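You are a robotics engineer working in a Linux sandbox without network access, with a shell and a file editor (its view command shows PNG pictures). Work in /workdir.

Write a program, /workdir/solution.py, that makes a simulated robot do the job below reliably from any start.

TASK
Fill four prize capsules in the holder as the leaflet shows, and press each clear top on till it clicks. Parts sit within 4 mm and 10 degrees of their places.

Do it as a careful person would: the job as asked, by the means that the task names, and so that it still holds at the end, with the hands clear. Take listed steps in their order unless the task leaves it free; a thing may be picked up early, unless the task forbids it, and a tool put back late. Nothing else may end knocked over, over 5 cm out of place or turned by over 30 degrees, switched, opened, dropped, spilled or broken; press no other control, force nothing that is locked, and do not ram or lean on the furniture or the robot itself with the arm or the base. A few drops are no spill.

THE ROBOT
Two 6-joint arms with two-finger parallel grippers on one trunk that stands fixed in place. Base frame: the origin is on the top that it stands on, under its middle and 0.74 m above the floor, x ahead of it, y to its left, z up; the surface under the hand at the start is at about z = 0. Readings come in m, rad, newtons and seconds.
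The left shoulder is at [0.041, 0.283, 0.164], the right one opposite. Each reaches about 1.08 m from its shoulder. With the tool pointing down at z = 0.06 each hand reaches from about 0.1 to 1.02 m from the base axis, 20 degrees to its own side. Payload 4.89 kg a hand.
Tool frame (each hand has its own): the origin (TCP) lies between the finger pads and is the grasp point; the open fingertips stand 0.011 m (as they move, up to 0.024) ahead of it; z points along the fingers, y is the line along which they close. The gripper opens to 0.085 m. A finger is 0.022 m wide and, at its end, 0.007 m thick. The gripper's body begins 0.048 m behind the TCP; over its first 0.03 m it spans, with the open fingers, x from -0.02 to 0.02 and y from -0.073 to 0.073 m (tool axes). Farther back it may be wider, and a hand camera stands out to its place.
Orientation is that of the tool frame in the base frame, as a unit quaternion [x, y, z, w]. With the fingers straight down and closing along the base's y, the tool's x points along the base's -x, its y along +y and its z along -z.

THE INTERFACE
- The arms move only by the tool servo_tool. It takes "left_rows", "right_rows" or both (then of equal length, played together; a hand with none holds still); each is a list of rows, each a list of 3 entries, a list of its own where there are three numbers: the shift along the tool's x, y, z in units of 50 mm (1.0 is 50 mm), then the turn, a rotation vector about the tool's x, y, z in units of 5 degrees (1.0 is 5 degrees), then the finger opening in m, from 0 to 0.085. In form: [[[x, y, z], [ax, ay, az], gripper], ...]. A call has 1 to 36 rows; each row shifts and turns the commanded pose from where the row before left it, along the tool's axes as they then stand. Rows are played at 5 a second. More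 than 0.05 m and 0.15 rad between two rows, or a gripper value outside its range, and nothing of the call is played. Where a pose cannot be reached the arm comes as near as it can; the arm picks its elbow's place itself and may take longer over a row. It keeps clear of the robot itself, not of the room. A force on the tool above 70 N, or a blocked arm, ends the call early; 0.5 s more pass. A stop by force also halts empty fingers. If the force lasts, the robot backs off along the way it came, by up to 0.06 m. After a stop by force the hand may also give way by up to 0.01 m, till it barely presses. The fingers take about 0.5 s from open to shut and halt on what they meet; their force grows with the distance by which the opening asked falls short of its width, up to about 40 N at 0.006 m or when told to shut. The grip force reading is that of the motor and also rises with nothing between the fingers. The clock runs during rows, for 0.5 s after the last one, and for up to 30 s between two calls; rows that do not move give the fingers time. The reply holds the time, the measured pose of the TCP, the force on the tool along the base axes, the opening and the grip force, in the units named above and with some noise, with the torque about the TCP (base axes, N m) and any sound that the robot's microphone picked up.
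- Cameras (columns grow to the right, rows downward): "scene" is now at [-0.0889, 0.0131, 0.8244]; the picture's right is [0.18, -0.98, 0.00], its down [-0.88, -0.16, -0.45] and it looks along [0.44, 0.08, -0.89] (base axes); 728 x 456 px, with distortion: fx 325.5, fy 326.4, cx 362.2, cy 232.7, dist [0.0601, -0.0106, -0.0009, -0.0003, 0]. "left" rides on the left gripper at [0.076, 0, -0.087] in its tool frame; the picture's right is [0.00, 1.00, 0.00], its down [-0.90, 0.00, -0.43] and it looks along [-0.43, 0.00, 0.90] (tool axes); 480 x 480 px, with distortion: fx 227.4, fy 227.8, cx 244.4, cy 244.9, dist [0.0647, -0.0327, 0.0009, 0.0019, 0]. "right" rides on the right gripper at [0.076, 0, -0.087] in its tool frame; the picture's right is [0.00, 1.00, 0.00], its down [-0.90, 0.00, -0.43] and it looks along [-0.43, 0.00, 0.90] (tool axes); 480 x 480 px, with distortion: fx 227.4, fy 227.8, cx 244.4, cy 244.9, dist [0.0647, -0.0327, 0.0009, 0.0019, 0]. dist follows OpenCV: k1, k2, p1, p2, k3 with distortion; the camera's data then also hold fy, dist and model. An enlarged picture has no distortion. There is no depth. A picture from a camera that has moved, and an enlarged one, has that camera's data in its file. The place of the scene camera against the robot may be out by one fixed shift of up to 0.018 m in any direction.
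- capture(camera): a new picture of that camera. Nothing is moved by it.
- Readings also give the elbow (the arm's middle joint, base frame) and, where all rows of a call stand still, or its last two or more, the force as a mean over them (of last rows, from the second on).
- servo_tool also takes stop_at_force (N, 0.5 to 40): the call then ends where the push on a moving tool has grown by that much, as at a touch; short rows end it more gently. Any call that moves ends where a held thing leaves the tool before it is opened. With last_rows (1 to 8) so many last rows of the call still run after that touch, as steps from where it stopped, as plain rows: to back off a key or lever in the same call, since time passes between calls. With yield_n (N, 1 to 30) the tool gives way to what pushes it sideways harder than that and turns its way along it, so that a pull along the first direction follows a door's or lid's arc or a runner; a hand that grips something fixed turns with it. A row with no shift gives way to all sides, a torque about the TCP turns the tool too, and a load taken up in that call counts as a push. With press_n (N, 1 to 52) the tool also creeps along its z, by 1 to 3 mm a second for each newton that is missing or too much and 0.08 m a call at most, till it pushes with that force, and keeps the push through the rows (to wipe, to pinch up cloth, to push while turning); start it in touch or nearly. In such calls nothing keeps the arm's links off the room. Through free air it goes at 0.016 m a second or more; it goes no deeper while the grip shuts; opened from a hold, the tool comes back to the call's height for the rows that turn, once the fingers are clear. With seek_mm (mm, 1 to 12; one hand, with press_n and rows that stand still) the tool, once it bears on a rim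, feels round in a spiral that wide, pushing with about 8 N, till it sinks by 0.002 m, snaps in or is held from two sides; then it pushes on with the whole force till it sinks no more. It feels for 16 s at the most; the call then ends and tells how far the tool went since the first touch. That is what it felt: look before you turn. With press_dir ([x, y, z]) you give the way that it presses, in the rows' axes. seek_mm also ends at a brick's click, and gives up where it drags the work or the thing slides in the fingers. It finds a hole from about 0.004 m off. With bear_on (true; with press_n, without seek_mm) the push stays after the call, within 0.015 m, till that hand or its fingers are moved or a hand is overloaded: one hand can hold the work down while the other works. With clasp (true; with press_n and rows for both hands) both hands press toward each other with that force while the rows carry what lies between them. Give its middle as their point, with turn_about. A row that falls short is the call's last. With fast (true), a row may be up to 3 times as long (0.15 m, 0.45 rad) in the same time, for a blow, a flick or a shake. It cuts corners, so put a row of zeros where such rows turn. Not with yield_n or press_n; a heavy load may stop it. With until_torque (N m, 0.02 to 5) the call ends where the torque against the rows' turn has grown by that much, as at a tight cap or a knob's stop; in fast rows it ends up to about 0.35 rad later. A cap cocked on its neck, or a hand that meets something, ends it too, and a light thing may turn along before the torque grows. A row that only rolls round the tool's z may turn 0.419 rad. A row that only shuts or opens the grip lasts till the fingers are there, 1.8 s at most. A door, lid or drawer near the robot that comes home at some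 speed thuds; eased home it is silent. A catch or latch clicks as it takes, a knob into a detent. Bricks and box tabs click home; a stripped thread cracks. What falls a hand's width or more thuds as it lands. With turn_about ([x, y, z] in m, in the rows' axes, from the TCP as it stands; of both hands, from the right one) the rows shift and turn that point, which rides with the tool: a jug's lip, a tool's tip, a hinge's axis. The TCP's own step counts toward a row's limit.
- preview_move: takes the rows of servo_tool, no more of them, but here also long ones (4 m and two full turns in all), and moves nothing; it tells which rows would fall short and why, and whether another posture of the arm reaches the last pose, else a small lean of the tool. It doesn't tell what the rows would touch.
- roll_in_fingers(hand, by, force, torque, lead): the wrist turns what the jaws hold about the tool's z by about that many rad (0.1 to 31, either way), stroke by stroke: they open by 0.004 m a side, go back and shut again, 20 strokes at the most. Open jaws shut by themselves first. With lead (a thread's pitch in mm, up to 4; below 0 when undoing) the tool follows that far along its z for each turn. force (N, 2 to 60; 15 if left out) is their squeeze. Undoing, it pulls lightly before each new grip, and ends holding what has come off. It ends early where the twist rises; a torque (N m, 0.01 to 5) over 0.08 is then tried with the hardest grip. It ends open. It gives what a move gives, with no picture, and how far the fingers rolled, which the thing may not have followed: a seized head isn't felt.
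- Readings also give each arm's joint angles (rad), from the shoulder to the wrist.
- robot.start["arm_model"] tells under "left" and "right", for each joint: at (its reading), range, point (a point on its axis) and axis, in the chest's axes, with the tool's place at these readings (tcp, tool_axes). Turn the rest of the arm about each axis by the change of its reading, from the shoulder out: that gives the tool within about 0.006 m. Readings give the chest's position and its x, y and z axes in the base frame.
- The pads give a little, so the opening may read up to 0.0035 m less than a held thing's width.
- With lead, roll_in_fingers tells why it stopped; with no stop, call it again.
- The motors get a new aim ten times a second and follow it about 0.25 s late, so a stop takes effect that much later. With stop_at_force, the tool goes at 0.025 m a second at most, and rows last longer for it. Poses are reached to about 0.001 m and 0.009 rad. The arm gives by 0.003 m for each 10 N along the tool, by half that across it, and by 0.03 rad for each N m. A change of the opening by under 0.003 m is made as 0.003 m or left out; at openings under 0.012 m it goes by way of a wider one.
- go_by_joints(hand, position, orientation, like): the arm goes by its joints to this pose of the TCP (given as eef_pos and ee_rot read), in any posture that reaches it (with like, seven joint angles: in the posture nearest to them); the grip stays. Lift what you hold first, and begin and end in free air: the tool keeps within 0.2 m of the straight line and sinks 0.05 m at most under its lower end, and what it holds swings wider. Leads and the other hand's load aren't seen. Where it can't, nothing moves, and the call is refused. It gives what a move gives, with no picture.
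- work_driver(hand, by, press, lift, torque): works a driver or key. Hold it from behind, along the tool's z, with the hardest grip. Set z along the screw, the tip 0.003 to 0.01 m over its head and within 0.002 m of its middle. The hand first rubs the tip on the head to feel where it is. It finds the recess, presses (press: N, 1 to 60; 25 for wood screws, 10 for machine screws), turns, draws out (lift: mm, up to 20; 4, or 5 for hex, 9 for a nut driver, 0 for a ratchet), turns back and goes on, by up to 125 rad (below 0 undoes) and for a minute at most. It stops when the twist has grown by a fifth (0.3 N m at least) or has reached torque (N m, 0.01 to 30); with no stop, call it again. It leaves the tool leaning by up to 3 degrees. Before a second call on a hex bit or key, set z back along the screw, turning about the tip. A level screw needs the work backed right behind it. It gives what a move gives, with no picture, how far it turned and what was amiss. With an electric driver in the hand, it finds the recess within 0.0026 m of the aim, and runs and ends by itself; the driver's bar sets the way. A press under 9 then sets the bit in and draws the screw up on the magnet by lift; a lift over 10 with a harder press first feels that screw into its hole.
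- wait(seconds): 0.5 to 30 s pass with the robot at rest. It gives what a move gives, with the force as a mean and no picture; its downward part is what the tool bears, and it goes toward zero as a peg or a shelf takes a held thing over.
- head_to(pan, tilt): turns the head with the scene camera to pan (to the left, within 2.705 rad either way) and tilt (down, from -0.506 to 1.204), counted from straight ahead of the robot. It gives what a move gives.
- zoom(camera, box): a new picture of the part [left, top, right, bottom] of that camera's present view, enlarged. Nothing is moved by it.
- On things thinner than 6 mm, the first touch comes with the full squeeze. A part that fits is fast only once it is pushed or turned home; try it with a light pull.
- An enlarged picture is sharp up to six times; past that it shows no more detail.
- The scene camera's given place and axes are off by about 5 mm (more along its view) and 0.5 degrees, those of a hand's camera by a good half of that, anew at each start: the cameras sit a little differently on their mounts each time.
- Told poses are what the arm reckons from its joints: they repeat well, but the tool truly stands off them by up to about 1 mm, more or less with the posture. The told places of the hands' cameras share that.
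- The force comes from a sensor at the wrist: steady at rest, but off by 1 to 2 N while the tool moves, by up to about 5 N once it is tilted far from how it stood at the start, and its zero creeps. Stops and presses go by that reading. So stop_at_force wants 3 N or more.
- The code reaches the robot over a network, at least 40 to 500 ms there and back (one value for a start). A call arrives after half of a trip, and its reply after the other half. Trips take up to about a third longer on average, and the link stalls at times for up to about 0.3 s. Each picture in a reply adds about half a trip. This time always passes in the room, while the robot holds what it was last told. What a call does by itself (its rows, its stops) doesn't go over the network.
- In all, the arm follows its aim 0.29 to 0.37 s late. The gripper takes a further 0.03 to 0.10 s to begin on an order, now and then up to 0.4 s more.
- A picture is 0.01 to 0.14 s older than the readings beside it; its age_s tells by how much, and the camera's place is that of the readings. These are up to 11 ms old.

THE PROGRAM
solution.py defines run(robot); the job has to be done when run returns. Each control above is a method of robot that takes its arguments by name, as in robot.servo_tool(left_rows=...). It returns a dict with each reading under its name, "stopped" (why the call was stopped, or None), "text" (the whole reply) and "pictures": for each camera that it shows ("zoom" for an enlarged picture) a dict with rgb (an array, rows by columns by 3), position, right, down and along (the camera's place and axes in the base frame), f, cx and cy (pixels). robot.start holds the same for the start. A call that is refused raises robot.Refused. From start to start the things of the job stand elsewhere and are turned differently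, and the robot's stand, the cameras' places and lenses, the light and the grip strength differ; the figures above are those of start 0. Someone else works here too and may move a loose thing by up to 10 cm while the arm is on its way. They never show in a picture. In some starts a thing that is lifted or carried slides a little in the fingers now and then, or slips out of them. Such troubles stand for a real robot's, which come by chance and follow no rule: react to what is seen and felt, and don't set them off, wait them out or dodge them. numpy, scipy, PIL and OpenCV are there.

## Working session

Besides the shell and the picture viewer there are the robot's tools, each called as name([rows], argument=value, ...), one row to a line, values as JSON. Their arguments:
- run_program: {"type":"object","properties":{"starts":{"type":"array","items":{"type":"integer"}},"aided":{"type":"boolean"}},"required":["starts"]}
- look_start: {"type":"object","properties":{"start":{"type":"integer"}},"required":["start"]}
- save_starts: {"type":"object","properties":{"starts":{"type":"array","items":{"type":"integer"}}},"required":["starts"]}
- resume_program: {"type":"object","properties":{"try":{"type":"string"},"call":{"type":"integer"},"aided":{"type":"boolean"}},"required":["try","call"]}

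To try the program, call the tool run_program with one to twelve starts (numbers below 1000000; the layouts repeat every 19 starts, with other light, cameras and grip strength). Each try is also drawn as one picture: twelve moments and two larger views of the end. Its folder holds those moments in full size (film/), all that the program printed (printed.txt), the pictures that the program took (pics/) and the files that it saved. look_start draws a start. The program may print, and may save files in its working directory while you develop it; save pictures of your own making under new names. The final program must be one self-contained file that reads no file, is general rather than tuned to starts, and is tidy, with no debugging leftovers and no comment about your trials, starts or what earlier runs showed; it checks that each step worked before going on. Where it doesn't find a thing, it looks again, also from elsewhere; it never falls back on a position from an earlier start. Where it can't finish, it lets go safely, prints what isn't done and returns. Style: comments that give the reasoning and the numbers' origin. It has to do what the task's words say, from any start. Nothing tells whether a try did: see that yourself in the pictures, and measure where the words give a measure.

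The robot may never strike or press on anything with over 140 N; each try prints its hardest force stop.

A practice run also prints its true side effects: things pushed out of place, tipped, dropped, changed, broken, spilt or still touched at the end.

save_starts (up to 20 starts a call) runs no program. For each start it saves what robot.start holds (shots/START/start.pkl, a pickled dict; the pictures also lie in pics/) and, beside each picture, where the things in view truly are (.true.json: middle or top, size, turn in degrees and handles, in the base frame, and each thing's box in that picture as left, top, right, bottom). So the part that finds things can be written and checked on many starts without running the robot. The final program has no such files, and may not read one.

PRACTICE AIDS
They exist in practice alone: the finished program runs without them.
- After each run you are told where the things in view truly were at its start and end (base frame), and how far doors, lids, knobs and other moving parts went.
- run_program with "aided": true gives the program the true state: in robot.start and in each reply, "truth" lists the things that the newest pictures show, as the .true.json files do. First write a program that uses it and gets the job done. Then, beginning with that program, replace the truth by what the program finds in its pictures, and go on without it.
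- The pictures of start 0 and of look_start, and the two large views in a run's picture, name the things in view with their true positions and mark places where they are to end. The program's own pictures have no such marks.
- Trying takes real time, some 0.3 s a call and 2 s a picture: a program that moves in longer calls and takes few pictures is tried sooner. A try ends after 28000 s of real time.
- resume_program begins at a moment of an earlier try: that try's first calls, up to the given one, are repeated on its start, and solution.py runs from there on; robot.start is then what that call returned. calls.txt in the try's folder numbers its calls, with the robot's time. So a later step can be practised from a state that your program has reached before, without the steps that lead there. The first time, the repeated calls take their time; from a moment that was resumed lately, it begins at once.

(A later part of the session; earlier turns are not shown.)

```bash
cd /workdir/dev; wc -l *.py; cat build.sh; cat e_job.py
```

```text
    63 a_head.py
   163 b1_view.py
   302 b2_parts.py
    63 base0.py
   322 c_move.py
   234 d_survey.py
   657 e_job.py
     7 ed.py
    74 mock.py
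    15 off.py
    24 rec.py
     7 resume.py
     9 tools.py
    87 x_base.py
    61 x_drop.py
    97 x_drop2.py
   134 x_exp1.py
    43 x_exp2.py
    48 x_heart.py
     6 x_tumble.py
   251 z_debug.py
  2667 total
#!/bin/bash
cd /workdir/dev
cat a_head.py b1_view.py b2_parts.py c_move.py d_survey.py e_job.py > ../solution.py
[ "$1" = final ] || cat z_debug.py >> ../solution.py
python3 -c "import ast;ast.parse(open('/workdir/solution.py').read())"


# ------------------------------------------------------------------ the job

YAWS = np.radians(np.arange(-270, 271, 10))
HOVER = 0.05        # this far short of a grip the part is in the middle of the camera's view
CARRY = 0.042       # the height of a carried part's foot: just over the cups in the holder
LIP = PLATE_TOP + CUP_HEIGHT

# Fingers that hold a prize don't fit into a cup, and from the lip it would fall 16 mm and bounce.
# So it is taken by its tail with the pads' very edge, and the hand then leans: the pads' corner
# dips into the cup, and the prize hangs there nose down, 3 to 5 mm over the floor.
# Each has directions (degrees) that can be its nose, chosen for narrow, nearly parallel flanks;
# how far behind its middle the pads end, and its width there; the lean; and how far ahead of the
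# cup's middle the corner must be for nose and fingers to clear the lip by 1 mm.
Tail = collections.namedtuple('Tail', 'noses behind width lean ahead')
TAILS = {'heart': Tail((47, -47), 0.0, 0.021, 0.55, 0.0023),
         'die': Tail(range(0, 360, 90), 0.001, 0.018, 0.45, 0.003),
         'star': Tail(range(0, 360, 72), 0.005, 0.0173, 0.55, 0.0005),
         'flower': Tail(range(0, 360, 72), 0.004, 0.0178, 0.55, 0.0015)}
DIP = 0.0045        # a finger is thin only for its last 6 mm

# The end is the hand's (yaw, pitch) when it lets go; with no yaw the part goes to the table.
Plan = collections.namedtuple('Plan', 'cost hand grip width end')


def in_sight(slant, distance):
    """The point of the tool frame at that distance from the camera and that angle to the fingers."""
    return CAMERA_PLACE + distance * np.array([-np.sin(slant), 0.0, np.cos(slant)])


def open_for(thing):
    """An opening that leaves about 6 mm on each side."""
    return thing.model.width + 0.013


def off_middle(points, yaw):
    """How far along the closing line the origin lies from halfway between pads that meet these points."""
    extent = points @ heading(yaw + np.pi / 2)
    return -(extent.max() + extent.min()) / 2


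def windings(yaws, period):
    """All the yaws within the wrist's range that differ from these by whole periods."""
    yaws = (wrapped(np.array(yaws), period) + period * np.arange(-2, 3)[:, None]).ravel()
    return yaws[abs(yaws) < YAWS[-1]]


def grip_pose(thing, floor, reach, yaw, pitch):
    """The pose whose fingertips go past the thing's waist by that reach, if the floor allows.

    A leaning finger dips a corner; the thing is then taken nearer to that corner.
    """
    waist = thing.place + thing.model.waist * thing.axes[:, 2]
    height, dip, level = waist[2] - floor - 0.0018, abs(np.sin(pitch)), np.cos(pitch)
    corner = min(0.011, (height - 0.001 * level) / (dip + 1e-9))
    reach = min(reach, (height - corner * dip) / level)
    return pose_with(np.array([np.sign(pitch) * (corner - 0.011), off_middle(thing.model.points @ thing.axes.T, yaw),
                               fingertip(thing.model.width) - reach]), waist, yaw, pitch)


def pad_corner(kind, lean):
    """Between the pads that hold a prize, the corner that dips when the hand leans that way."""
    return np.array([-0.011 * np.sign(lean), 0.0, fingertip(TAILS[kind].width)])


def tail_grip(thing, yaw, lean):
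    """The upright pose that takes a prize by the upper 5.5 mm of its tail."""
    nose, behind = np.sign(lean) * heading(yaw), TAILS[thing.kind].behind
    points = thing.model.points @ thing.axes.T
    aside = off_middle(points[points @ nose < 0.001 - behind], yaw)
    return pose_with(pad_corner(thing.kind, lean) + [0.0, aside, 0.0],
                     thing.place - behind * nose + (points[..., 2].max() - 0.0055) * UP, yaw)


def square_yaws(kind, axes):
    """The hand's yaws at which the pads sit square on a part with these axes."""
    if kind not in PRIZES:
        return YAWS
    # The heart is narrowest along its axis and across its slanting sides.
    angles = {'heart': (90, 42, 138, 0), 'die': (0, 90)}.get(kind, (18, 54, 90, 126, 162))
    # On its side it is gripped along its face, so that it can be rolled flat.
    return windings(yaw_of(axes) + np.radians((0,) if on_its_side(axes) else angles), np.pi)


class Job:
    """The leaflet's steps.  Only one arm is out at a time, and the other one parked."""

    def __init__(self, robot):
        self.robot, self.table = robot, Table(robot)
        self.hand = self.table.hands[0]
        self.sought, self.scene = None, np.zeros(3)     # the part in work, and where it was last known to be
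        self.misses = []        # such pairs that led to trouble
        self.cups = {}          # how far each cup stands from the middle of its ring

    def use(self, hand):
        if hand is not self.hand:
            self.hand.park()
            self.hand = hand
        return hand

    # -------------------------------------------------------------- looking about

    def view_pose(self, point, slant, distance, gap, yaw=None, pitch=0.0):
        """A free pose with that point in plain sight, as near to that yaw and pitch as can be."""
        hand = self.hand
        poses = np.array([pose_with(in_sight(slant, distance), point, each, lean)
                          for each in YAWS for lean in pitch + np.array([0, 0.2, -0.2, 0.4, -0.4])])
        cost = (hand.choice(poses, gap) + abs(poses[:, 3] - (hand.pose[3] if yaw is None else yaw))
                + 4 * abs(poses[:, 4] - pitch))
        rays = np.linspace(point, poses[:, :3] + tool_axes(poses) @ CAMERA_PLACE, 15, axis=1)
        cost += 6 * (np.minimum(to_mast(rays), self.table.to_fixtures(rays))[:, 3:].min(1) < 0.02)
        if np.isinf(cost.min()):
            raise Trouble(f'the {hand.name} hand cannot look at {np.round(point, 2)}')
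        return poses[cost.argmin()]

    def views_from(self, poses):
        views = []
        for pose in poses:
            with contextlib.suppress(Trouble):      # the other views make up for one
                self.hand.travel(pose() if callable(pose) else pose, gap=0.085)
                views.append(self.hand.look())
        return views

    def survey(self, turn=0.0):
        """Whole pictures of the table, from four poses of each hand that keep over the leaflet."""
        views = []
        for hand in sorted(self.table.hands, key=lambda hand: hand is not self.hand):
            self.use(hand)
            poses = np.array([[0.3, 0.4, 0.24, turn, 0.45], [0.47, 0.38, 0.27, turn, 0.2],
                              [0.44, 0.1, 0.27, turn, 0.2], [0.24, 0.14, 0.24, turn, 0.45]])
            seen = self.views_from(poses * [1, hand.side, 1, hand.side, 1])
            if not seen:
                raise Trouble(f'the {hand.name} hand cannot get over the table')
            if hand.grey is None:
                hand.grey = np.median([view.rgb[:FINGER_ROW] for view in seen], (0, 1, 2))
            views += seen
        return views

    def look_over(self, point, yaw=None):
        """A whole picture of the 15 cm round a point."""
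        self.hand.travel(self.view_pose(np.r_[point[:2], 0.0], 0.12, 0.27, 0.085, yaw), gap=0.085)
        return self.hand.look()

    def comb(self):
        """Pictures from lower down and from other sides than those of the survey."""
        views = []
        for hand in sorted(self.table.hands, key=lambda hand: hand is not self.hand):
            self.use(hand)
            for x, y in ((0.2, 0.5), (0.45, 0.45), (0.4, 0.15), (0.15, 0.25), (0.0, 0.18), (0.12, 0.03)):
                with contextlib.suppress(Trouble):
                    views.append(self.look_over([x, hand.side * y], -hand.side * 1.2))
        return views

    def calibrate(self):
        """Looks at the empty holder from four sides, to place it and to correct the camera."""
        hand, middle = self.hand, on_holder(self.table.holder, PLATE_TOP * UP)
        for turn in (0.0, 0.5):
            views = []
            for yaw, slant, pitch in ((-2.0, 0.1, 0.0), (-0.7, 0.22, 0.3), (0.6, 0.1, 0.0), (1.9, 0.22, 0.2)):
                with contextlib.suppress(Trouble):
                    hand.travel(self.view_pose(middle, slant, 0.2, 0.085, hand.side * (yaw + turn), pitch))
                    views.append(hand.look(middle, 0.1))
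            if len(views) >= 3:
                holder, mount, share = fit_holder(views, self.table.holder)
                if share > 0.7:
                    hand.holder, hand.mount, self.table.holder = holder, mount, holder
                    return
        raise Trouble(f'the {hand.name} camera cannot be calibrated on the holder')

    def prepare(self):
        table, views = self.table, []
        for hand in table.hands:
            # The hands start over the leaflet: first up, then out to the sides.
            hand.play(np.r_[hand.place[:2], 0.36, 0.0, 0.0], hand.parking)
        for turn in (0.0, -0.5, 0.5):
            views += self.survey(turn)
            chart = Chart(views, table)
            table.holder = chart.holder()
            table.leaflet = None if table.holder is None else chart.leaflet(table.holder)
            if table.leaflet is not None:
                break
        else:
            raise Trouble('the holder and the leaflet are not both to be seen')
        for hand in sorted(table.hands, key=lambda hand: hand is not self.hand):
            self.use(hand)
            self.calibrate()
        table.note([view.use_mount(view.hand.mount) for view in views])

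    def look_into(self, colour, radius=0.036):
        """An enlargement of what stands on a ring.  From straight above, the lamps would glare on it."""
        middle = ring_middle(self.hand.holder, colour) + 0.012 * UP
        self.hand.travel(self.view_pose(middle, 0.25, 0.15, self.hand.gap))
        return self.hand.look(middle, radius)

    def rummage(self, kind):
        """Looks for a part on the holder from close by; among its colours the survey can't tell one."""
        table, hand = self.table, self.hand
        for colour in sorted(RINGS, key=lambda colour: length(ring_middle(hand.holder, colour) - self.scene)):
            if ('top', colour) in table.placed:
                continue
            view = self.look_into(colour, 0.06)
            sight = measure(view, kind, ring_middle(hand.holder, colour), PLATE_TOP)
            if kind == 'top' and veiled(view, self.seat(hand, colour, colour)):
                sight = Sight(self.seat(hand, kind, colour), np.eye(3), 1.0)
            if sight.quality > 0.55:
                table.loose = [thing for thing in table.loose if length((thing.place - sight.place)[:2]) > 0.015]
                table.loose.append(Thing(kind, sight.place, 1.0))
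                return

    def find(self, kind, colour):
        """The likeliest thing of that kind, and of the tops the nearest to that ring."""
        ring = ring_middle(self.table.holder, colour)

        def belief(thing):
            doubts = sum(sought == kind and length(place - thing.place) < 0.02 for sought, place in self.misses)
            return min(thing.score, 0.8) * 0.6 ** doubts
        for search, least in ((None, 0.45), (self.survey, 0.3), (self.comb, 0.0)):
            if search:
                self.table.note(search())
                self.rummage(kind)
            things = [thing for thing in self.table.loose if thing.kind == kind and belief(thing) > least]
            if things:
                thing = max(things, key=lambda thing: belief(thing) - 0.3 * length(thing.place - ring))
                self.sought, self.scene = kind, thing.place
                return thing
        raise Stuck(f'no {kind} is to be seen')

    def inspect(self, thing, view=None):
        """Measures a loose thing in that view, or from where the hand is."""
        table, kind = self.table, thing.kind
        view = view or self.hand.look(thing.place, thing.model.radius + 0.018)
        sight = measure(view, kind, thing.place, table.floor_under(kind, thing.place), thing.looks)
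        if sight.quality < 0.45 or length((sight.place - thing.place)[:2]) > 0.05:
            table.loose.remove(thing)
            raise Trouble(f'the {kind} is not where it was seen')
        if kind not in PRIZES:
            thing.keyed = sight.axes[2, 2] > 0.9 and sight.quality > 0.85 or len(thing.looks) > 2
        elif kind == 'heart':
            # Its faces are alike, so it is taken to have rolled as little as may be.
            if np.trace(thing.axes.T @ sight.axes) < np.trace(thing.axes.T @ sight.axes * [1, -1, -1]):
                sight = sight._replace(axes=sight.axes * [1, -1, -1]) if sight.axes[2, 2] < 0.5 else sight
        elif sight.axes[2, 2] > 0.9:
            # A cup hides the loop and the die's sides; there, its front is kept track of.
            in_cup = table.ring_at(sight.place)
            turn = None if in_cup else 0.0 if kind == 'die' else loop_side(view, kind, sight)
            change = yaw_of(thing.axes) - yaw_of(sight.axes)
            if turn is None and thing.keyed and (in_cup or length(sight.place - thing.place) < 0.005):
                turn = change - wrapped(change, thing.model.period)
            thing.keyed = turn is not None
            sight = sight._replace(axes=sight.axes @ about_z(turn or 0.0))
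        else:
            thing.keyed = False
        thing.place, thing.axes, thing.score = sight.place, sight.axes, 1.0
        table.loose = [other for other in table.loose
                       if other is thing or length((other.place - thing.place)[:2]) > 0.015]

    # -------------------------------------------------------------- moving parts

    def grip_costs(self, hand, thing, grips):
        cost = sum(hand.choice(backed(grips, back), open_for(thing), thing) for back in (0, HOVER)) / 2
        # Changing arms takes time, and an arm works best on its own side.
        return (cost + 0.3 * abs(grips[:, 3] - hand.pose[3]) + (hand is not self.hand)
                + 12 * max(0.0, -hand.side * thing.place[1] - 0.05))

    def grips(self, hand, thing, yaws, pitches, reach):
        """Poses for gripping a thing by its waist, and what each costs."""
        floor = thing.place[2] - thing.model.depth(thing.axes)
        poses = np.array([grip_pose(thing, floor, reach, yaw, pitch) for yaw in yaws for pitch in pitches])
        return poses, self.grip_costs(hand, thing, poses)

    def seat(self, hand, kind, colour):
        """Where the middle of that ring's cup, or of the top that lies loose on it, belongs."""
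< truncated lines 302-410 >
....place[2] - pose[2] - 0.005)), step=0.01)
        short = self.hand.land(pose)
        if not self.hand.holds():
            raise Trouble(f'the {self.hand.load.kind} slipped out of the fingers')
        return short

    def let_go(self, widening=0.012):
        hand, thing = self.hand, self.hand.load
        thing.place, thing.axes, hand.load = hand.place + hand.axes @ thing.place, hand.axes @ thing.axes, None
        # It comes to rest on whichever side is nearest to lying flat.
        side = abs(thing.axes[2]).argmax()
        down = thing.axes[:, side] * np.sign(thing.axes[2, side])
        thing.axes = Rotation.align_vectors([UP], [down])[0].as_matrix() @ thing.axes
        thing.place[2] = self.table.floor_under(thing.kind, thing.place) + thing.model.depth(thing.axes)
        self.table.loose.append(thing)
        self.scene, thing.looks = thing.place, []
        hand.set_gap(hand.gap + widening)
        hand.withdraw(HOVER)

    def set_aside(self, pitch):
        """Sets the load down at that lean, on an open spot from where it can be taken in any way."""
        hand, thing, table = self.hand, self.hand.load, self.table
        spots = GRID[::14, ::14].reshape(-1, 3)
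        spots = spots[(table.to_things(spots) > 0.065) & (table.to_fixtures(spots) > 0.06) & (spots[:, 0] > 0.1)]
        far = length(spots[:, :2] - hand.place[:2]) + length(spots[:, :2] - table.holder[:2])
        hand.load = None
        choices = []
        for spot, distance in sorted(zip(spots, far), key=lambda entry: entry[1])[:80]:
            blocked = hand.room(np.array([np.r_[spot[:2], 0.025, yaw, 0.0] for yaw in YAWS[9:45:2]]), 0.064) < 0
            poses = np.array([pose_with(thing.place, spot, yaw, pitch) for yaw in YAWS])
            axes = tool_axes(poses)
            lowest = fingertip(hand.gap) * np.cos(pitch) + 0.011 * abs(np.sin(pitch))
            poses[:, 2] = max(poses[0, 2] + thing.model.depth(axes[0] @ thing.axes) - 0.001, lowest + 0.001)
            cost = (hand.choice(poses, open_for(thing)) + hand.choice(backed(poses, HOVER), open_for(thing))
                    + hand.choice(raised(poses, CARRY), hand.gap) + 0.3 * abs(YAWS - hand.pose[3]))
            if thing.kind in PRIZES:
                cost += 0.6 * abs(wrapped(np.array([yaw_of(each @ thing.axes) for each in axes]) - table.holder[2]))
            choices.append((cost.min() + 8 * blocked.mean() + 8 * distance, poses[cost.argmin()]))
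        hand.load = thing
        cost, pose = min(choices, key=lambda entry: entry[0], default=(np.inf, None))
        if np.isinf(cost):
            raise Trouble(f'there is no room to set the {thing.kind} down')
        hand.travel(raised(pose, CARRY))
        self.put(pose)
        crown = hand.axes @ thing.axes[:, 2]
        if thing.kind not in PRIZES and abs(crown[2]) < 0.5:
            # It stands on its rim and could fall either way.  Rolled on by 16 mm, it swings 40 degrees between the pads.
            hand.play(hand.pose - np.r_[0.016 * crown[:2], 0, 0, 0], step=0.002,
                      press_n=8, press_dir=(-hand.axes[2]).tolist())
            thing.axes = hand.axes.T
        self.let_go()

    def set_in(self, colour, yaw, lean):
        """Puts the load in its place on that ring.  Returns False if it is held too crookedly."""
        hand, thing = self.hand, self.hand.load

        def end():
            if thing.kind in PRIZES:
                return self.hanging(hand, thing.kind, colour, yaw, lean)
            # A cup is set down in touch.  A top is let go just short, so as not to rock cup and prize.
            short = 0.001 if thing.kind == 'top' else -0.001
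            return pose_with(thing.place, self.seat(hand, thing.kind, colour) + short * UP, yaw)
        pose = end()
        axes = tool_axes(pose)
        foot = pose[2] + axes[2] @ thing.place - thing.model.depth(axes @ thing.axes)
        hand.travel(raised(pose, CARRY - foot))
        self.check_load()
        if -thing.axes[2, 2] < np.cos(0.2):
            return False
        self.put(end())
        self.let_go(0.003 if thing.kind in PRIZES else 0.012)
        return True

    def bring(self, thing, colour=None):
        """Moves a thing to that ring, or to a better place on the table where that cannot be done at once."""
        plan = self.approach(thing, colour)
        if plan is None:
            others = [other for other in self.table.loose if other is not thing
                      and length(other.place - thing.place) < 0.09 and not self.table.ring_at(other.place)]
            if not colour or not others:
                raise Trouble(f'there is no way to grip the {thing.kind}')
            self.bring(min(others, key=lambda other: length(other.place - thing.place)))
            return
        self.pick(thing, plan.grip, plan.width)
        yaw, pitch = plan.end
        if yaw is None or not self.set_in(colour, yaw, pitch):
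            self.set_aside(pitch if yaw is None else 0.0)

    # -------------------------------------------------------------- the leaflet's steps
    # Each does what comes next for its part, and enters it as placed once the result is checked.

    def cup_stands(self, view, colour):
        """Whether the cup stands upright in its ring.  Notes how far from the middle."""
        middle = ring_middle(self.hand.holder, colour) + CUP_HEIGHT / 2 * UP
        sight = fit_round(view, colour, middle, np.eye(3), 0.003 * np.eye(3)[:2], 0.03 * np.eye(3)[:2])
        offset = (sight.place - middle)[:2]
        stands = sight.quality > 0.45 and sight.axes[2, 2] > np.cos(0.1) and length(offset) < 0.0025
        if stands:
            self.cups[colour] = offset
        return stands

    def seat_cup(self, colour):
        cup = self.find(colour, colour)
        if self.table.ring_at(cup.place) == colour and self.cup_stands(self.look_into(colour), colour):
            self.table.enter((colour, colour), cup)
            self.table.built[colour] = LIP
        else:
            self.bring(cup, colour)

    def nudge(self, middle, offset, turn):
        """Drags a prize in its cup with the shut fingertips.  Returns False if they meet it too high up.

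        They have 2 mm of play each way inside the lip.  The hand turns about its own axis,
        which swings the prize's offset round as well; the stroke allows for that.
        """
        hand, spin = self.hand, about_z(turn)[:2, :2]
        stroke = -2 * np.linalg.solve(np.eye(2) + spin, spin @ offset)
        stroke *= min(1.0, 0.004 / length(stroke))
        starts = np.array([np.r_[middle[:2] - stroke / 2, LIP + 0.008 + fingertip(0), yaw, 0.0] for yaw in YAWS])
        cost = (hand.choice(starts, 0.0) + hand.choice(starts + [0, 0, 0, turn, 0], 0.0)
                + abs(YAWS - hand.pose[3]))
        start = starts[cost.argmin()]
        hand.travel(start, gap=0.0)
        reached = hand.land(np.r_[start[:2], middle[2] + 0.0015 + fingertip(0), start[3:]]) < 0.002
        if reached:
            hand.play(still=3, press_n=4)
            hand.play(hand.pose + np.r_[stroke, 0.0, turn, 0.0], step=0.002, press_n=4)
        hand.play(np.r_[hand.pose[:2], start[2], hand.pose[3:]], step=0.01)
        return reached

    def topple(self, prize, offset, way):
        """Lays down a prize that stands on edge in its cup, so that its upper end goes that way.

        Under flat fingertips it would only slide, so they lean by 15 degrees and bear on it with a
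        corner, near the edge that it is to tip about.  It is first drawn 6 mm back to give it room.
        """
        hand, spot = self.hand, np.r_[prize.place[:2], prize.post()[2]] + 0.003 * way
        poses = np.array([pose_with(np.array([-0.011 * np.sign(lean), 0.0, fingertip(0)]), spot, yaw, lean)
                          for lean in (0.26, -0.26)
                          for yaw in windings([np.arctan2(way[1], way[0]) + np.pi * (lean < 0)], 2 * np.pi)])
        pose = poses[(hand.choice(raised(poses, 0.015), 0.0) + 0.3 * abs(poses[:, 3] - hand.pose[3])).argmin()]
        hand.travel(raised(pose, 0.015), gap=0.0)
        hand.land(raised(pose, 0.001))
        down = (-hand.axes[2]).tolist()
        hand.play(still=4, press_n=4, press_dir=down)
        for stroke in (-np.r_[offset, 0.0] - 0.006 * way, 0.019 * way):
            hand.play(hand.pose + np.r_[stroke, 0.0, 0.0], step=0.001, still=3, press_n=4, press_dir=down)
        hand.withdraw(0.025)
        prize.axes = cv2.Rodrigues(np.pi / 2 * np.cross(UP, way))[0] @ prize.axes

    def fill_cup(self, kind):
        colour = PRIZES[kind]
        prize = self.find(kind, colour)
        if self.table.ring_at(prize.place) != colour:
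            self.bring(prize, colour)
            return
        for strokes in range(10):
            view = self.look_into(colour)
            self.inspect(prize, view)
            self.cup_stands(view, colour)
            if self.table.ring_at(prize.place) != colour:
                return
            offset = (prize.place - ring_middle(self.hand.holder, colour))[:2]
            turn = wrapped(self.hand.holder[2] - yaw_of(prize.axes), prize.period())
            if on_its_side(prize.axes) and kind != 'die':
                self.topple(prize, offset, -prize.axes[:, 2])
            # Allowed are 4 mm and 10 degrees; the rest is kept for errors of measurement and for the top's jolt.
            elif max(length(offset) / 0.0015, abs(turn) / np.radians(3)) > (1.0 if strokes < 4 else 1.6):
                turn = np.clip(turn, -1.2, 1.2)
                if self.nudge(np.r_[prize.place[:2] - offset, prize.post()[2]], offset, turn):
                    prize.axes = about_z(turn) @ prize.axes
                elif kind != 'die':     # it only looked flat, and leans with its foot up the cup's wall
                    prize.place, prize.axes, _ = Matcher(view, kind, prize.place, True).lying(
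                        prize.model.tumbled, PLATE_TOP + CUP_FLOOR)
                    offset = (prize.place - ring_middle(self.hand.holder, colour))[:2]
                    self.topple(prize, offset, -prize.axes[:, 2] * np.sign(prize.axes[:2, 2] @ offset))
            else:
                if prize.axes[2, 2] < 0.5:
                    print(f'Not right: the {kind} has fallen into its cup wrong side up, out of the fingers\' reach.')
                self.table.enter((kind, colour), prize)
                return
        raise Trouble(f'the {kind} will not stay in the middle of its cup')

    def press_top(self, colour):
        """Presses a top with the shut fingertips, harder and harder.  Returns whether it has clicked."""
        hand, clicks = self.hand, self.table.clicks
        apex = self.seat(hand, 'top', colour) + TOP_HEIGHT / 2 * UP
        poses = np.array([np.r_[apex + (0.012 + fingertip(0)) * UP, yaw, 0.0] for yaw in YAWS])
        above = poses[(hand.choice(poses, 0.0) + abs(YAWS - hand.pose[3])).argmin()]
        hand.travel(above, gap=0.0)
        hand.land(raised(above, -0.017))
        # A top that has caught on the cup's lip stands some 4 mm too high, and one upside down is not felt at all.
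        if -0.004 < hand.place[2] - fingertip(0) - apex[2] < 0.002:
            for force in (15, 30, 42, 52):
                if self.table.clicks == clicks:
                    hand.play(still=7, press_n=force)
        hand.play(raised(above, 0.02), step=0.01)
        return self.table.clicks > clicks

    def close_capsule(self, kind):
        colour, table = PRIZES[kind], self.table
        top = self.find('top', colour)
        if table.ring_at(top.place) != colour:
            self.bring(top, colour)
            return
        # This is the last chance to see to the prize.
        view, prize = self.look_into(colour), table.placed[kind, colour]
        if not veiled(view, self.seat(self.hand, colour, colour)):
            table.loose.remove(top)
            raise Trouble(f'the top has not stayed on the {colour} cup')
        sight = measure(view, kind, prize.place, table.floor_under(kind, prize.place))
        if sight.quality > 0.55 and length((sight.place - self.seat(self.hand, colour, colour))[:2]) > 0.003:
            self.bring(top)
            table.loose.append(table.placed.pop((kind, colour)))
        elif self.press_top(colour):
            table.enter(('top', colour), top)
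            table.built[colour] = TOP_SEAT + TOP_HEIGHT
        else:
            self.bring(top, colour)

    def recover(self):
        """Lets go of what is held, gets clear, and looks what has become of the things near by."""
        hand = self.hand
        if hand.load is not None and hand.holds():
            with contextlib.suppress(Trouble):
                self.set_aside(np.clip(np.arctan2(hand.load.axes[0, 2], -hand.load.axes[2, 2]), -0.55, 0.75))
        if hand.load is not None and hand.holds():
            hand.land(raised(hand.pose, -hand.place[2]))
            self.let_go()
        lost, hand.load = hand.load, None
        if lost:
            self.scene = hand.place
        if hand.opening > 0.01 and hand.place[2] < 0.05:
            hand.set_gap(min(0.085, hand.gap + 0.012))
        if hand.place[2] < 0.07:
            hand.withdraw(0.04)
        with contextlib.suppress(Trouble):
            self.table.note([self.look_over(self.scene)])
            if lost and off_plate(self.table.holder, self.scene) < 0.04:
                self.rummage(lost.kind)

    def undone(self):
        """What is left of the leaflet's steps, as (method, part, words)."""
        steps = [((colour, colour), self.seat_cup, colour, f'the {colour} cup on its ring') for colour in RINGS]
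        steps += [((kind, colour), self.fill_cup, kind, f'the {kind} in the {colour} cup')
                  for kind, colour in PRIZES.items()]
        steps += [(('top', colour), self.close_capsule, kind, f'a top clicked on the {colour} cup')
                  for kind, colour in reversed(PRIZES.items())]
        return [step for entry, *step in steps if entry not in self.table.placed]

    def work(self):
        """Keeps at the first step that is not done, recovering from what goes wrong on the way."""
        attempts = collections.Counter()
        while self.undone():
            step, part, words = self.undone()[0]
            attempts[words] += 1
            if attempts[words] > 20:
                raise Stuck(f'20 attempts have not got {words}')
            try:
                step(part)
            except (Trouble, self.robot.Refused) as trouble:
                print(f'Trying again: {trouble}.')
                self.misses.append((self.sought, self.scene))
                self.recover()


def run(robot):
    job = Job(robot)
    try:
        job.prepare()
        job.work()
        print('All four capsules are filled and closed.')
    except (Stuck, Trouble, robot.Refused) as trouble:
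        print(f'Stopped: {trouble}.  Not done: {"; ".join(words for _, _, words in job.undone())}.')
    with contextlib.suppress(Trouble, robot.Refused):
        job.hand.park()
```

```bash
cd /workdir/dev; sed -n 298,415p e_job.py
```

```text
            turns = YAWS - yaws[:, None]
            miss = wrapped(turns + yaw_of(thing.axes) - hand.holder[2], thing.period())
            cost = (self.grip_costs(hand, thing, grips)[:, None] + 0.2 * abs(turns) + 2.5 * abs(miss).clip(0.09)
                    + hand.choice(raised(ends, 2 * DIP), tail.width, thing)
                    + hand.choice(backed(ends, HOVER), tail.width, thing))
            first, last = np.unravel_index(cost.argmin(), cost.shape)
            plans.append(Plan(cost.min(), hand, grips[first], tail.width,
                              (YAWS[last] - miss[first, last].clip(-0.09, 0.09), lean)))
        return min(plans, key=lambda plan: plan.cost)

    def aside_plan(self, hand, thing):
        """A grip, leaning if need be, to set the thing down in the open, rolled over if it is tumbled."""
        square = square_yaws(thing.kind, thing.axes)
        reach = 0.008 if thing.kind in PRIZES else 0.0095
        plans = []
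        for yaws, extra in ((square, 0.0), (YAWS, 2.0)):
            grips, cost = self.grips(hand, thing, yaws, np.arange(-0.8, 0.81, 0.2), reach)
            cost = cost + extra + 4 * abs(grips[:, 4])
            grip = grips[cost.argmin()]
            plans.append(Plan(cost.min() + 8, hand, grip, thing.model.width, (None, grip[4])))
        if thing.axes[2, 2] < 0.5 and thing.place[2] - thing.model.depth(thing.axes) < 0.001:
            # Gripped at one lean and let go at the other, a prize turns by 75 degrees and tips the rest.
            # A round part needs all that the camera's height over the table allows.
            for first, last in itertools.permutations((0.75, -0.55) if thing.kind in PRIZES else (1.05, -0.75)):
                grips, cost = self.grips(hand, thing, square, [first], 0.001)
                ends = tool_axes(np.column_stack([grips[:, :4], np.full(len(grips), last)]))
                rises = np.einsum('nj,nij,i->n', ends[:, 2], tool_axes(grips), thing.axes[:, 2])
                cost[rises < thing.axes[2, 2] + 0.5] = np.inf
                plans.append(Plan(cost.min(), hand, grips[cost.argmin()], thing.model.width, (None, last)))
        return min(plans, key=lambda plan: plan.cost)

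    def approach(self, thing, colour):
        """Plans and looks by turns, till the hand hovers over the grip that it is going to take."""
        start = self.hand.pose
        for looks in range(7):
            plans = [self.aside_plan(hand, thing) for hand in self.table.hands]
            if colour and thing.axes[2, 2] > 0.9:
                direct = self.hanging_plan if thing.kind in PRIZES else self.seating_plan
                plans += [direct(hand, thing, colour) for hand in self.table.hands]
            plan = min(plans, key=lambda plan: plan.cost)
            if np.isinf(plan.cost):
                return None
            hand, hover = plan.hand, backed(plan.grip, HOVER)
            if looks in (1, 2) and not thing.keyed and (thing.axes[2, 2] > 0.9 or thing.kind not in PRIZES):
                # A prize hides its own loop, or a round part may be overturned: look from another side.
                hand, hover = self.hand, self.view_pose(thing.place, 0.2 if thing.kind in PRIZES else 0.45, 0.15,
                                                        open_for(thing), start[3] + (1.5 if looks == 1 else -1.5))
            elif looks and hand is self.hand and length((hand.pose - hover) / [0.01, 0.01, 0.01, 0.25, 0.1]) < 1:
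                return plan
            self.use(hand).travel(hover, gap=open_for(thing))
            self.inspect(thing)
        raise Trouble(f'the {thing.kind} does not look the same twice')

    def pick(self, thing, grip, width):
        hand, model = self.hand, thing.model
        hand.play(backed(grip, 0.036))
        if hand.land(grip) > 0.003:
            hand.failed.append(grip)
            raise Trouble(f'the fingers met something on their way to the {thing.kind}')
        hand.set_gap(width - 0.004)
        if not hand.holds() or not -0.004 < hand.gap - width < 0.008:
            raise Trouble(f'the fingers missed the {thing.kind}')
        rise = max(0.015, CARRY - (thing.place[2] - model.depth(thing.axes)))
        self.table.loose.remove(thing)
        closing = hand.axes[:, 1]       # along this line the pads have pushed it to where it was meant to be
        place = thing.place + closing * (closing @ (hand.place - grip[:3]))
        thing.place, thing.axes = (place - hand.place) @ hand.axes, hand.axes.T @ thing.axes
        hand.load = thing
        lifts = np.array([raised(backed(hand.pose, back), rise - back * np.cos(grip[4])) for back in (0, 0.025, 0.05)])
        hand.play(raised(hand.pose, 0.006), lifts[(hand.room(lifts, hand.gap) > 0).argmax()], step=0.012)
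        self.check_load()

    def check_load(self):
        """Makes sure that the part is still held, and measures how."""
        hand, thing = self.hand, self.hand.load
        place, axes = hand.place + hand.axes @ thing.place, hand.axes @ thing.axes
        if not hand.holds():
            raise Trouble(f'the {thing.kind} slipped out of the fingers')
        sight = measure_held(hand.look(place, thing.model.radius + 0.012), thing.kind, place, axes, hand.axes)
        if sight.quality > 0.45:
            thing.place, thing.axes = (sight.place - hand.place) @ hand.axes, hand.axes.T @ sight.axes

    def put(self, pose):
        """Lowers the load to that pose, or till it touches.  Returns how far short it ended."""
        self.hand.play(raised(pose, max(0.009, self.hand.place[2] - pose[2] - 0.005)), step=0.01)
        short = self.hand.land(pose)
        if not self.hand.holds():
            raise Trouble(f'the {self.hand.load.kind} slipped out of the fingers')
        return short

    def let_go(self, widening=0.012):
        hand, thing = self.hand, self.hand.load
        thing.place, thing.axes, hand.load = hand.place + hand.axes @ thing.place, hand.axes @ thing.axes, None
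        # It comes to rest on whichever side is nearest to lying flat.
        side = abs(thing.axes[2]).argmax()
        down = thing.axes[:, side] * np.sign(thing.axes[2, side])
        thing.axes = Rotation.align_vectors([UP], [down])[0].as_matrix() @ thing.axes
        thing.place[2] = self.table.floor_under(thing.kind, thing.place) + thing.model.depth(thing.axes)
        self.table.loose.append(thing)
        self.scene, thing.looks = thing.place, []
        hand.set_gap(hand.gap + widening)
        hand.withdraw(HOVER)

    def set_aside(self, pitch):
        """Sets the load down at that lean, on an open spot from where it can be taken in any way."""
        hand, thing, table = self.hand, self.hand.load, self.table
        spots = GRID[::14, ::14].reshape(-1, 3)
        spots = spots[(table.to_things(spots) > 0.065) & (table.to_fixtures(spots) > 0.06) & (spots[:, 0] > 0.1)]
        far = length(spots[:, :2] - hand.place[:2]) + length(spots[:, :2] - table.holder[:2])
        hand.load = None
        choices = []
        for spot, distance in sorted(zip(spots, far), key=lambda entry: entry[1])[:80]:
            blocked = hand.room(np.array([np.r_[spot[:2], 0.025, yaw, 0.0] for yaw in YAWS[9:45:2]]), 0.064) < 0
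            poses = np.array([pose_with(thing.place, spot, yaw, pitch) for yaw in YAWS])
            axes = tool_axes(poses)
            lowest = fingertip(hand.gap) * np.cos(pitch) + 0.011 * abs(np.sin(pitch))
            poses[:, 2] = max(poses[0, 2] + thing.model.depth(axes[0] @ thing.axes) - 0.001, lowest + 0.001)
            cost = (hand.choice(poses, open_for(thing)) + hand.choice(backed(poses, HOVER), open_for(thing))
```

```bash
cd /workdir; grep -n "def topple" -A 26 runs/037_start0/solution.py; echo ------; grep -n "def topple" -A 26 runs/038_start0/solution.py; ls runs | tail -20
```

```text
1594:    def topple(self, prize, way):
1595-        """Lays down a prize that stands on edge in its cup, so that its upper end goes that way.
1596-
1597-        Pushed, it would only slide.  So the corner of the leaning fingertips bears on it nearly
1598-        over the edge that it is to tip about, and then follows the arc until it falls.
1599-        """
1600-        hand, spot = self.hand, np.r_[prize.place[:2], prize.post()[2]] + 0.0035 * way
1601-        poses = np.array([pose_with(np.array([-0.011 * np.sign(lean), 0.0, fingertip(0)]), spot, yaw, lean)
1602-                          for lean in (0.55, -0.55)
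1603-                          for yaw in windings([np.arctan2(way[1], way[0]) + np.pi * (lean < 0)], 2 * np.pi)])
1604-        pose = poses[(hand.choice(raised(poses, 0.015), 0.0) + 0.3 * abs(poses[:, 3] - hand.pose[3])).argmin()]
1605-        hand.travel(raised(pose, 0.015), gap=0.0)
1606-        if hand.land(raised(pose, -0.002)) < 0.004:
1607-            hand.play(hand.pose + np.r_[0.011 * way - 0.003 * UP, 0.0, 0.0], step=0.002, stop_at_force=15)
1608-        hand.withdraw(0.025)
1609-        prize.axes = cv2.Rodrigues(np.pi / 2 * np.cross(UP, way))[0] @ prize.axes
1610-
1611-    def fill_cup(self, kind):
1612-        colour = PRIZES[kind]
1613-        prize = self.find(kind, colour)
1614-        if self.table.ring_at(prize.place) != colour:
1615-            self.bring(prize, colour)
1616-            return
1617-        for strokes in range(10):
1618-            view = self.look_into(colour)
1619-            self.inspect(prize, view)
1620-            self.cup_stands(view, colour)
------
1596:    def topple(self, prize, way):
1597-        """Lays down a prize that stands on edge in its cup, so that its upper end goes that way.
1598-
1599-        Pushed, it would only slide.  So the corner of the leaning fingertips bears on it nearly
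1600-        over the edge that it is to tip about.  After 10 mm it leans by 30 degrees, and its foot slips back.
1601-        """
1602-        hand, spot = self.hand, np.r_[prize.place[:2], prize.post()[2]] + 0.0035 * way
1603-        poses = np.array([pose_with(np.array([-0.011 * np.sign(lean), 0.0, fingertip(0)]), spot, yaw, lean)
1604-                          for lean in (0.55, -0.55)
1605-                          for yaw in windings([np.arctan2(way[1], way[0]) + np.pi * (lean < 0)], 2 * np.pi)])
1606-        pose = poses[(hand.choice(raised(poses, 0.015), 0.0) + 0.3 * abs(poses[:, 3] - hand.pose[3])).argmin()]
1607-        hand.travel(raised(pose, 0.015), gap=0.0)
1608-        hand.land(raised(pose, 0.001))
1609-        down = (-hand.axes[2]).tolist()
1610-        hand.play(still=4, press_n=6, press_dir=down)
1611-        hand.play(hand.pose + np.r_[0.01 * way, 0.0, 0.0], step=0.001, still=6, press_n=6, press_dir=down)
1612-        hand.withdraw(0.025)
1613-        prize.axes = cv2.Rodrigues(np.pi / 2 * np.cross(UP, way))[0] @ prize.axes
1614-
1615-    def fill_cup(self, kind):
1616-        colour = PRIZES[kind]
1617-        prize = self.find(kind, colour)
1618-        if self.table.ring_at(prize.place) != colour:
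1619-            self.bring(prize, colour)
1620-            return
1621-        for strokes in range(10):
1622-            view = self.look_into(colour)
030_start14
031_start0
031_start13
031_start4
031_start9
032_start0
032_start13
033_start0
034_start4
035_start4
036_start4
037_start0
038_start0
039_start0
040_start0
041_start0
042_start0
043_start0
044_start0
045_start0
```

```bash
cd /workdir; sed -n 1615,1650p runs/038_start0/solution.py; sed -n 262,298p dev/e_job.py
```

```text
    def fill_cup(self, kind):
        colour = PRIZES[kind]
        prize = self.find(kind, colour)
        if self.table.ring_at(prize.place) != colour:
            self.bring(prize, colour)
            return
        for strokes in range(10):
            view = self.look_into(colour)
            self.inspect(prize, view)
            self.cup_stands(view, colour)
            if self.table.ring_at(prize.place) != colour:
                return
            offset = (prize.place - ring_middle(self.hand.holder, colour))[:2]
            turn = wrapped(self.hand.holder[2] - yaw_of(prize.axes), prize.period())
            middle = np.r_[prize.place[:2] - offset, prize.post()[2]]
            if on_its_side(prize.axes) and kind != 'die':
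                # The fingers need room to follow it, so it is first drawn 4 mm back from the middle.
                offset -= 0.004 * prize.axes[:2, 2]
                if length(offset) < 0.003 or strokes % 3 == 2:
                    self.topple(prize, -prize.axes[:, 2])
                else:
                    self.nudge(middle, offset, 0.0)
            # Allowed are 4 mm and 10 degrees; the rest is kept for errors of measurement and for the top's jolt.
            elif max(length(offset) / 0.0015, abs(turn) / np.radians(3)) > (1.0 if strokes < 4 else 1.6):
                turn = np.clip(turn, -1.2, 1.2)
                if self.nudge(middle, offset, turn):
                    prize.axes = about_z(turn) @ prize.axes
                elif kind != 'die':     # it only looked flat, and leans with its foot up the cup's wall
                    prize.place, prize.axes, _ = Matcher(view, kind, prize.place, True).lying(
                        prize.model.tumbled, PLATE_TOP + CUP_FLOOR)
                    self.topple(prize, -prize.axes[:, 2] * np.sign(prize.axes[:2, 2] @ offset))
            else:
                if prize.axes[2, 2] < 0.5:
                    print(f'Not right: the {kind} has fallen into its cup wrong side up, out of the fingers\' reach.')
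                self.table.enter((kind, colour), prize)
                return
        # Changing arms takes time, and an arm works best on its own side.
        return (cost + 0.3 * abs(grips[:, 3] - hand.pose[3]) + (hand is not self.hand)
                + 12 * max(0.0, -hand.side * thing.place[1] - 0.05))

    def grips(self, hand, thing, yaws, pitches, reach):
        """Poses for gripping a thing by its waist, and what each costs."""
        floor = thing.place[2] - thing.model.depth(thing.axes)
        poses = np.array([grip_pose(thing, floor, reach, yaw, pitch) for yaw in yaws for pitch in pitches])
        return poses, self.grip_costs(hand, thing, poses)

    def seat(self, hand, kind, colour):
        """Where the middle of that ring's cup, or of the top that lies loose on it, belongs."""
        shift, foot = (self.cups[colour], TOP_SEAT) if kind == 'top' else (0.0, PLATE_TOP)
        return np.r_[ring_middle(hand.holder, colour)[:2] + shift, foot + MODELS[kind].depth(np.eye(3))]

    def hanging(self, hand, kind, colour, yaw, lean):
        """The pose in which the hand lets a prize go in that cup."""
        corner = np.r_[ring_middle(hand.holder, colour)[:2] + self.cups[colour], LIP - DIP]
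        return pose_with(pad_corner(kind, lean), corner + TAILS[kind].ahead * np.sign(lean) * heading(yaw), yaw, lean)

    def seating_plan(self, hand, thing, colour):
        """An upright grip that takes a cup or a top straight to its place."""
        grips, cost = self.grips(hand, thing, YAWS, [0.0], 0.0095)
        tcp = self.seat(hand, thing.kind, colour) + (grips[0, 2] - thing.place[2] + 0.002) * UP
        cost = cost[:, None] + 0.2 * abs(YAWS - grips[:, 3:4]) + hand.choice(
            np.array([np.r_[tcp, yaw, 0.0] for yaw in YAWS]), open_for(thing), thing)
        first, last = np.unravel_index(cost.argmin(), cost.shape)
        return Plan(cost.min(), hand, grips[first], thing.model.width, (YAWS[last], 0.0))

    def hanging_plan(self, hand, thing, colour):
        """A grip by the tail that takes a prize straight into its cup, turned as nearly right as can be."""
        tail, plans = TAILS[thing.kind], []
        for lean in (tail.lean, -tail.lean):
            yaws = windings(yaw_of(thing.axes) + np.radians(tail.noses) + np.pi * (lean < 0), 2 * np.pi)
            grips = np.array([tail_grip(thing, yaw, lean) for yaw in yaws])
            ends = np.array([self.hanging(hand, thing.kind, colour, yaw, lean) for yaw in YAWS])
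            turns = YAWS - yaws[:, None]
```

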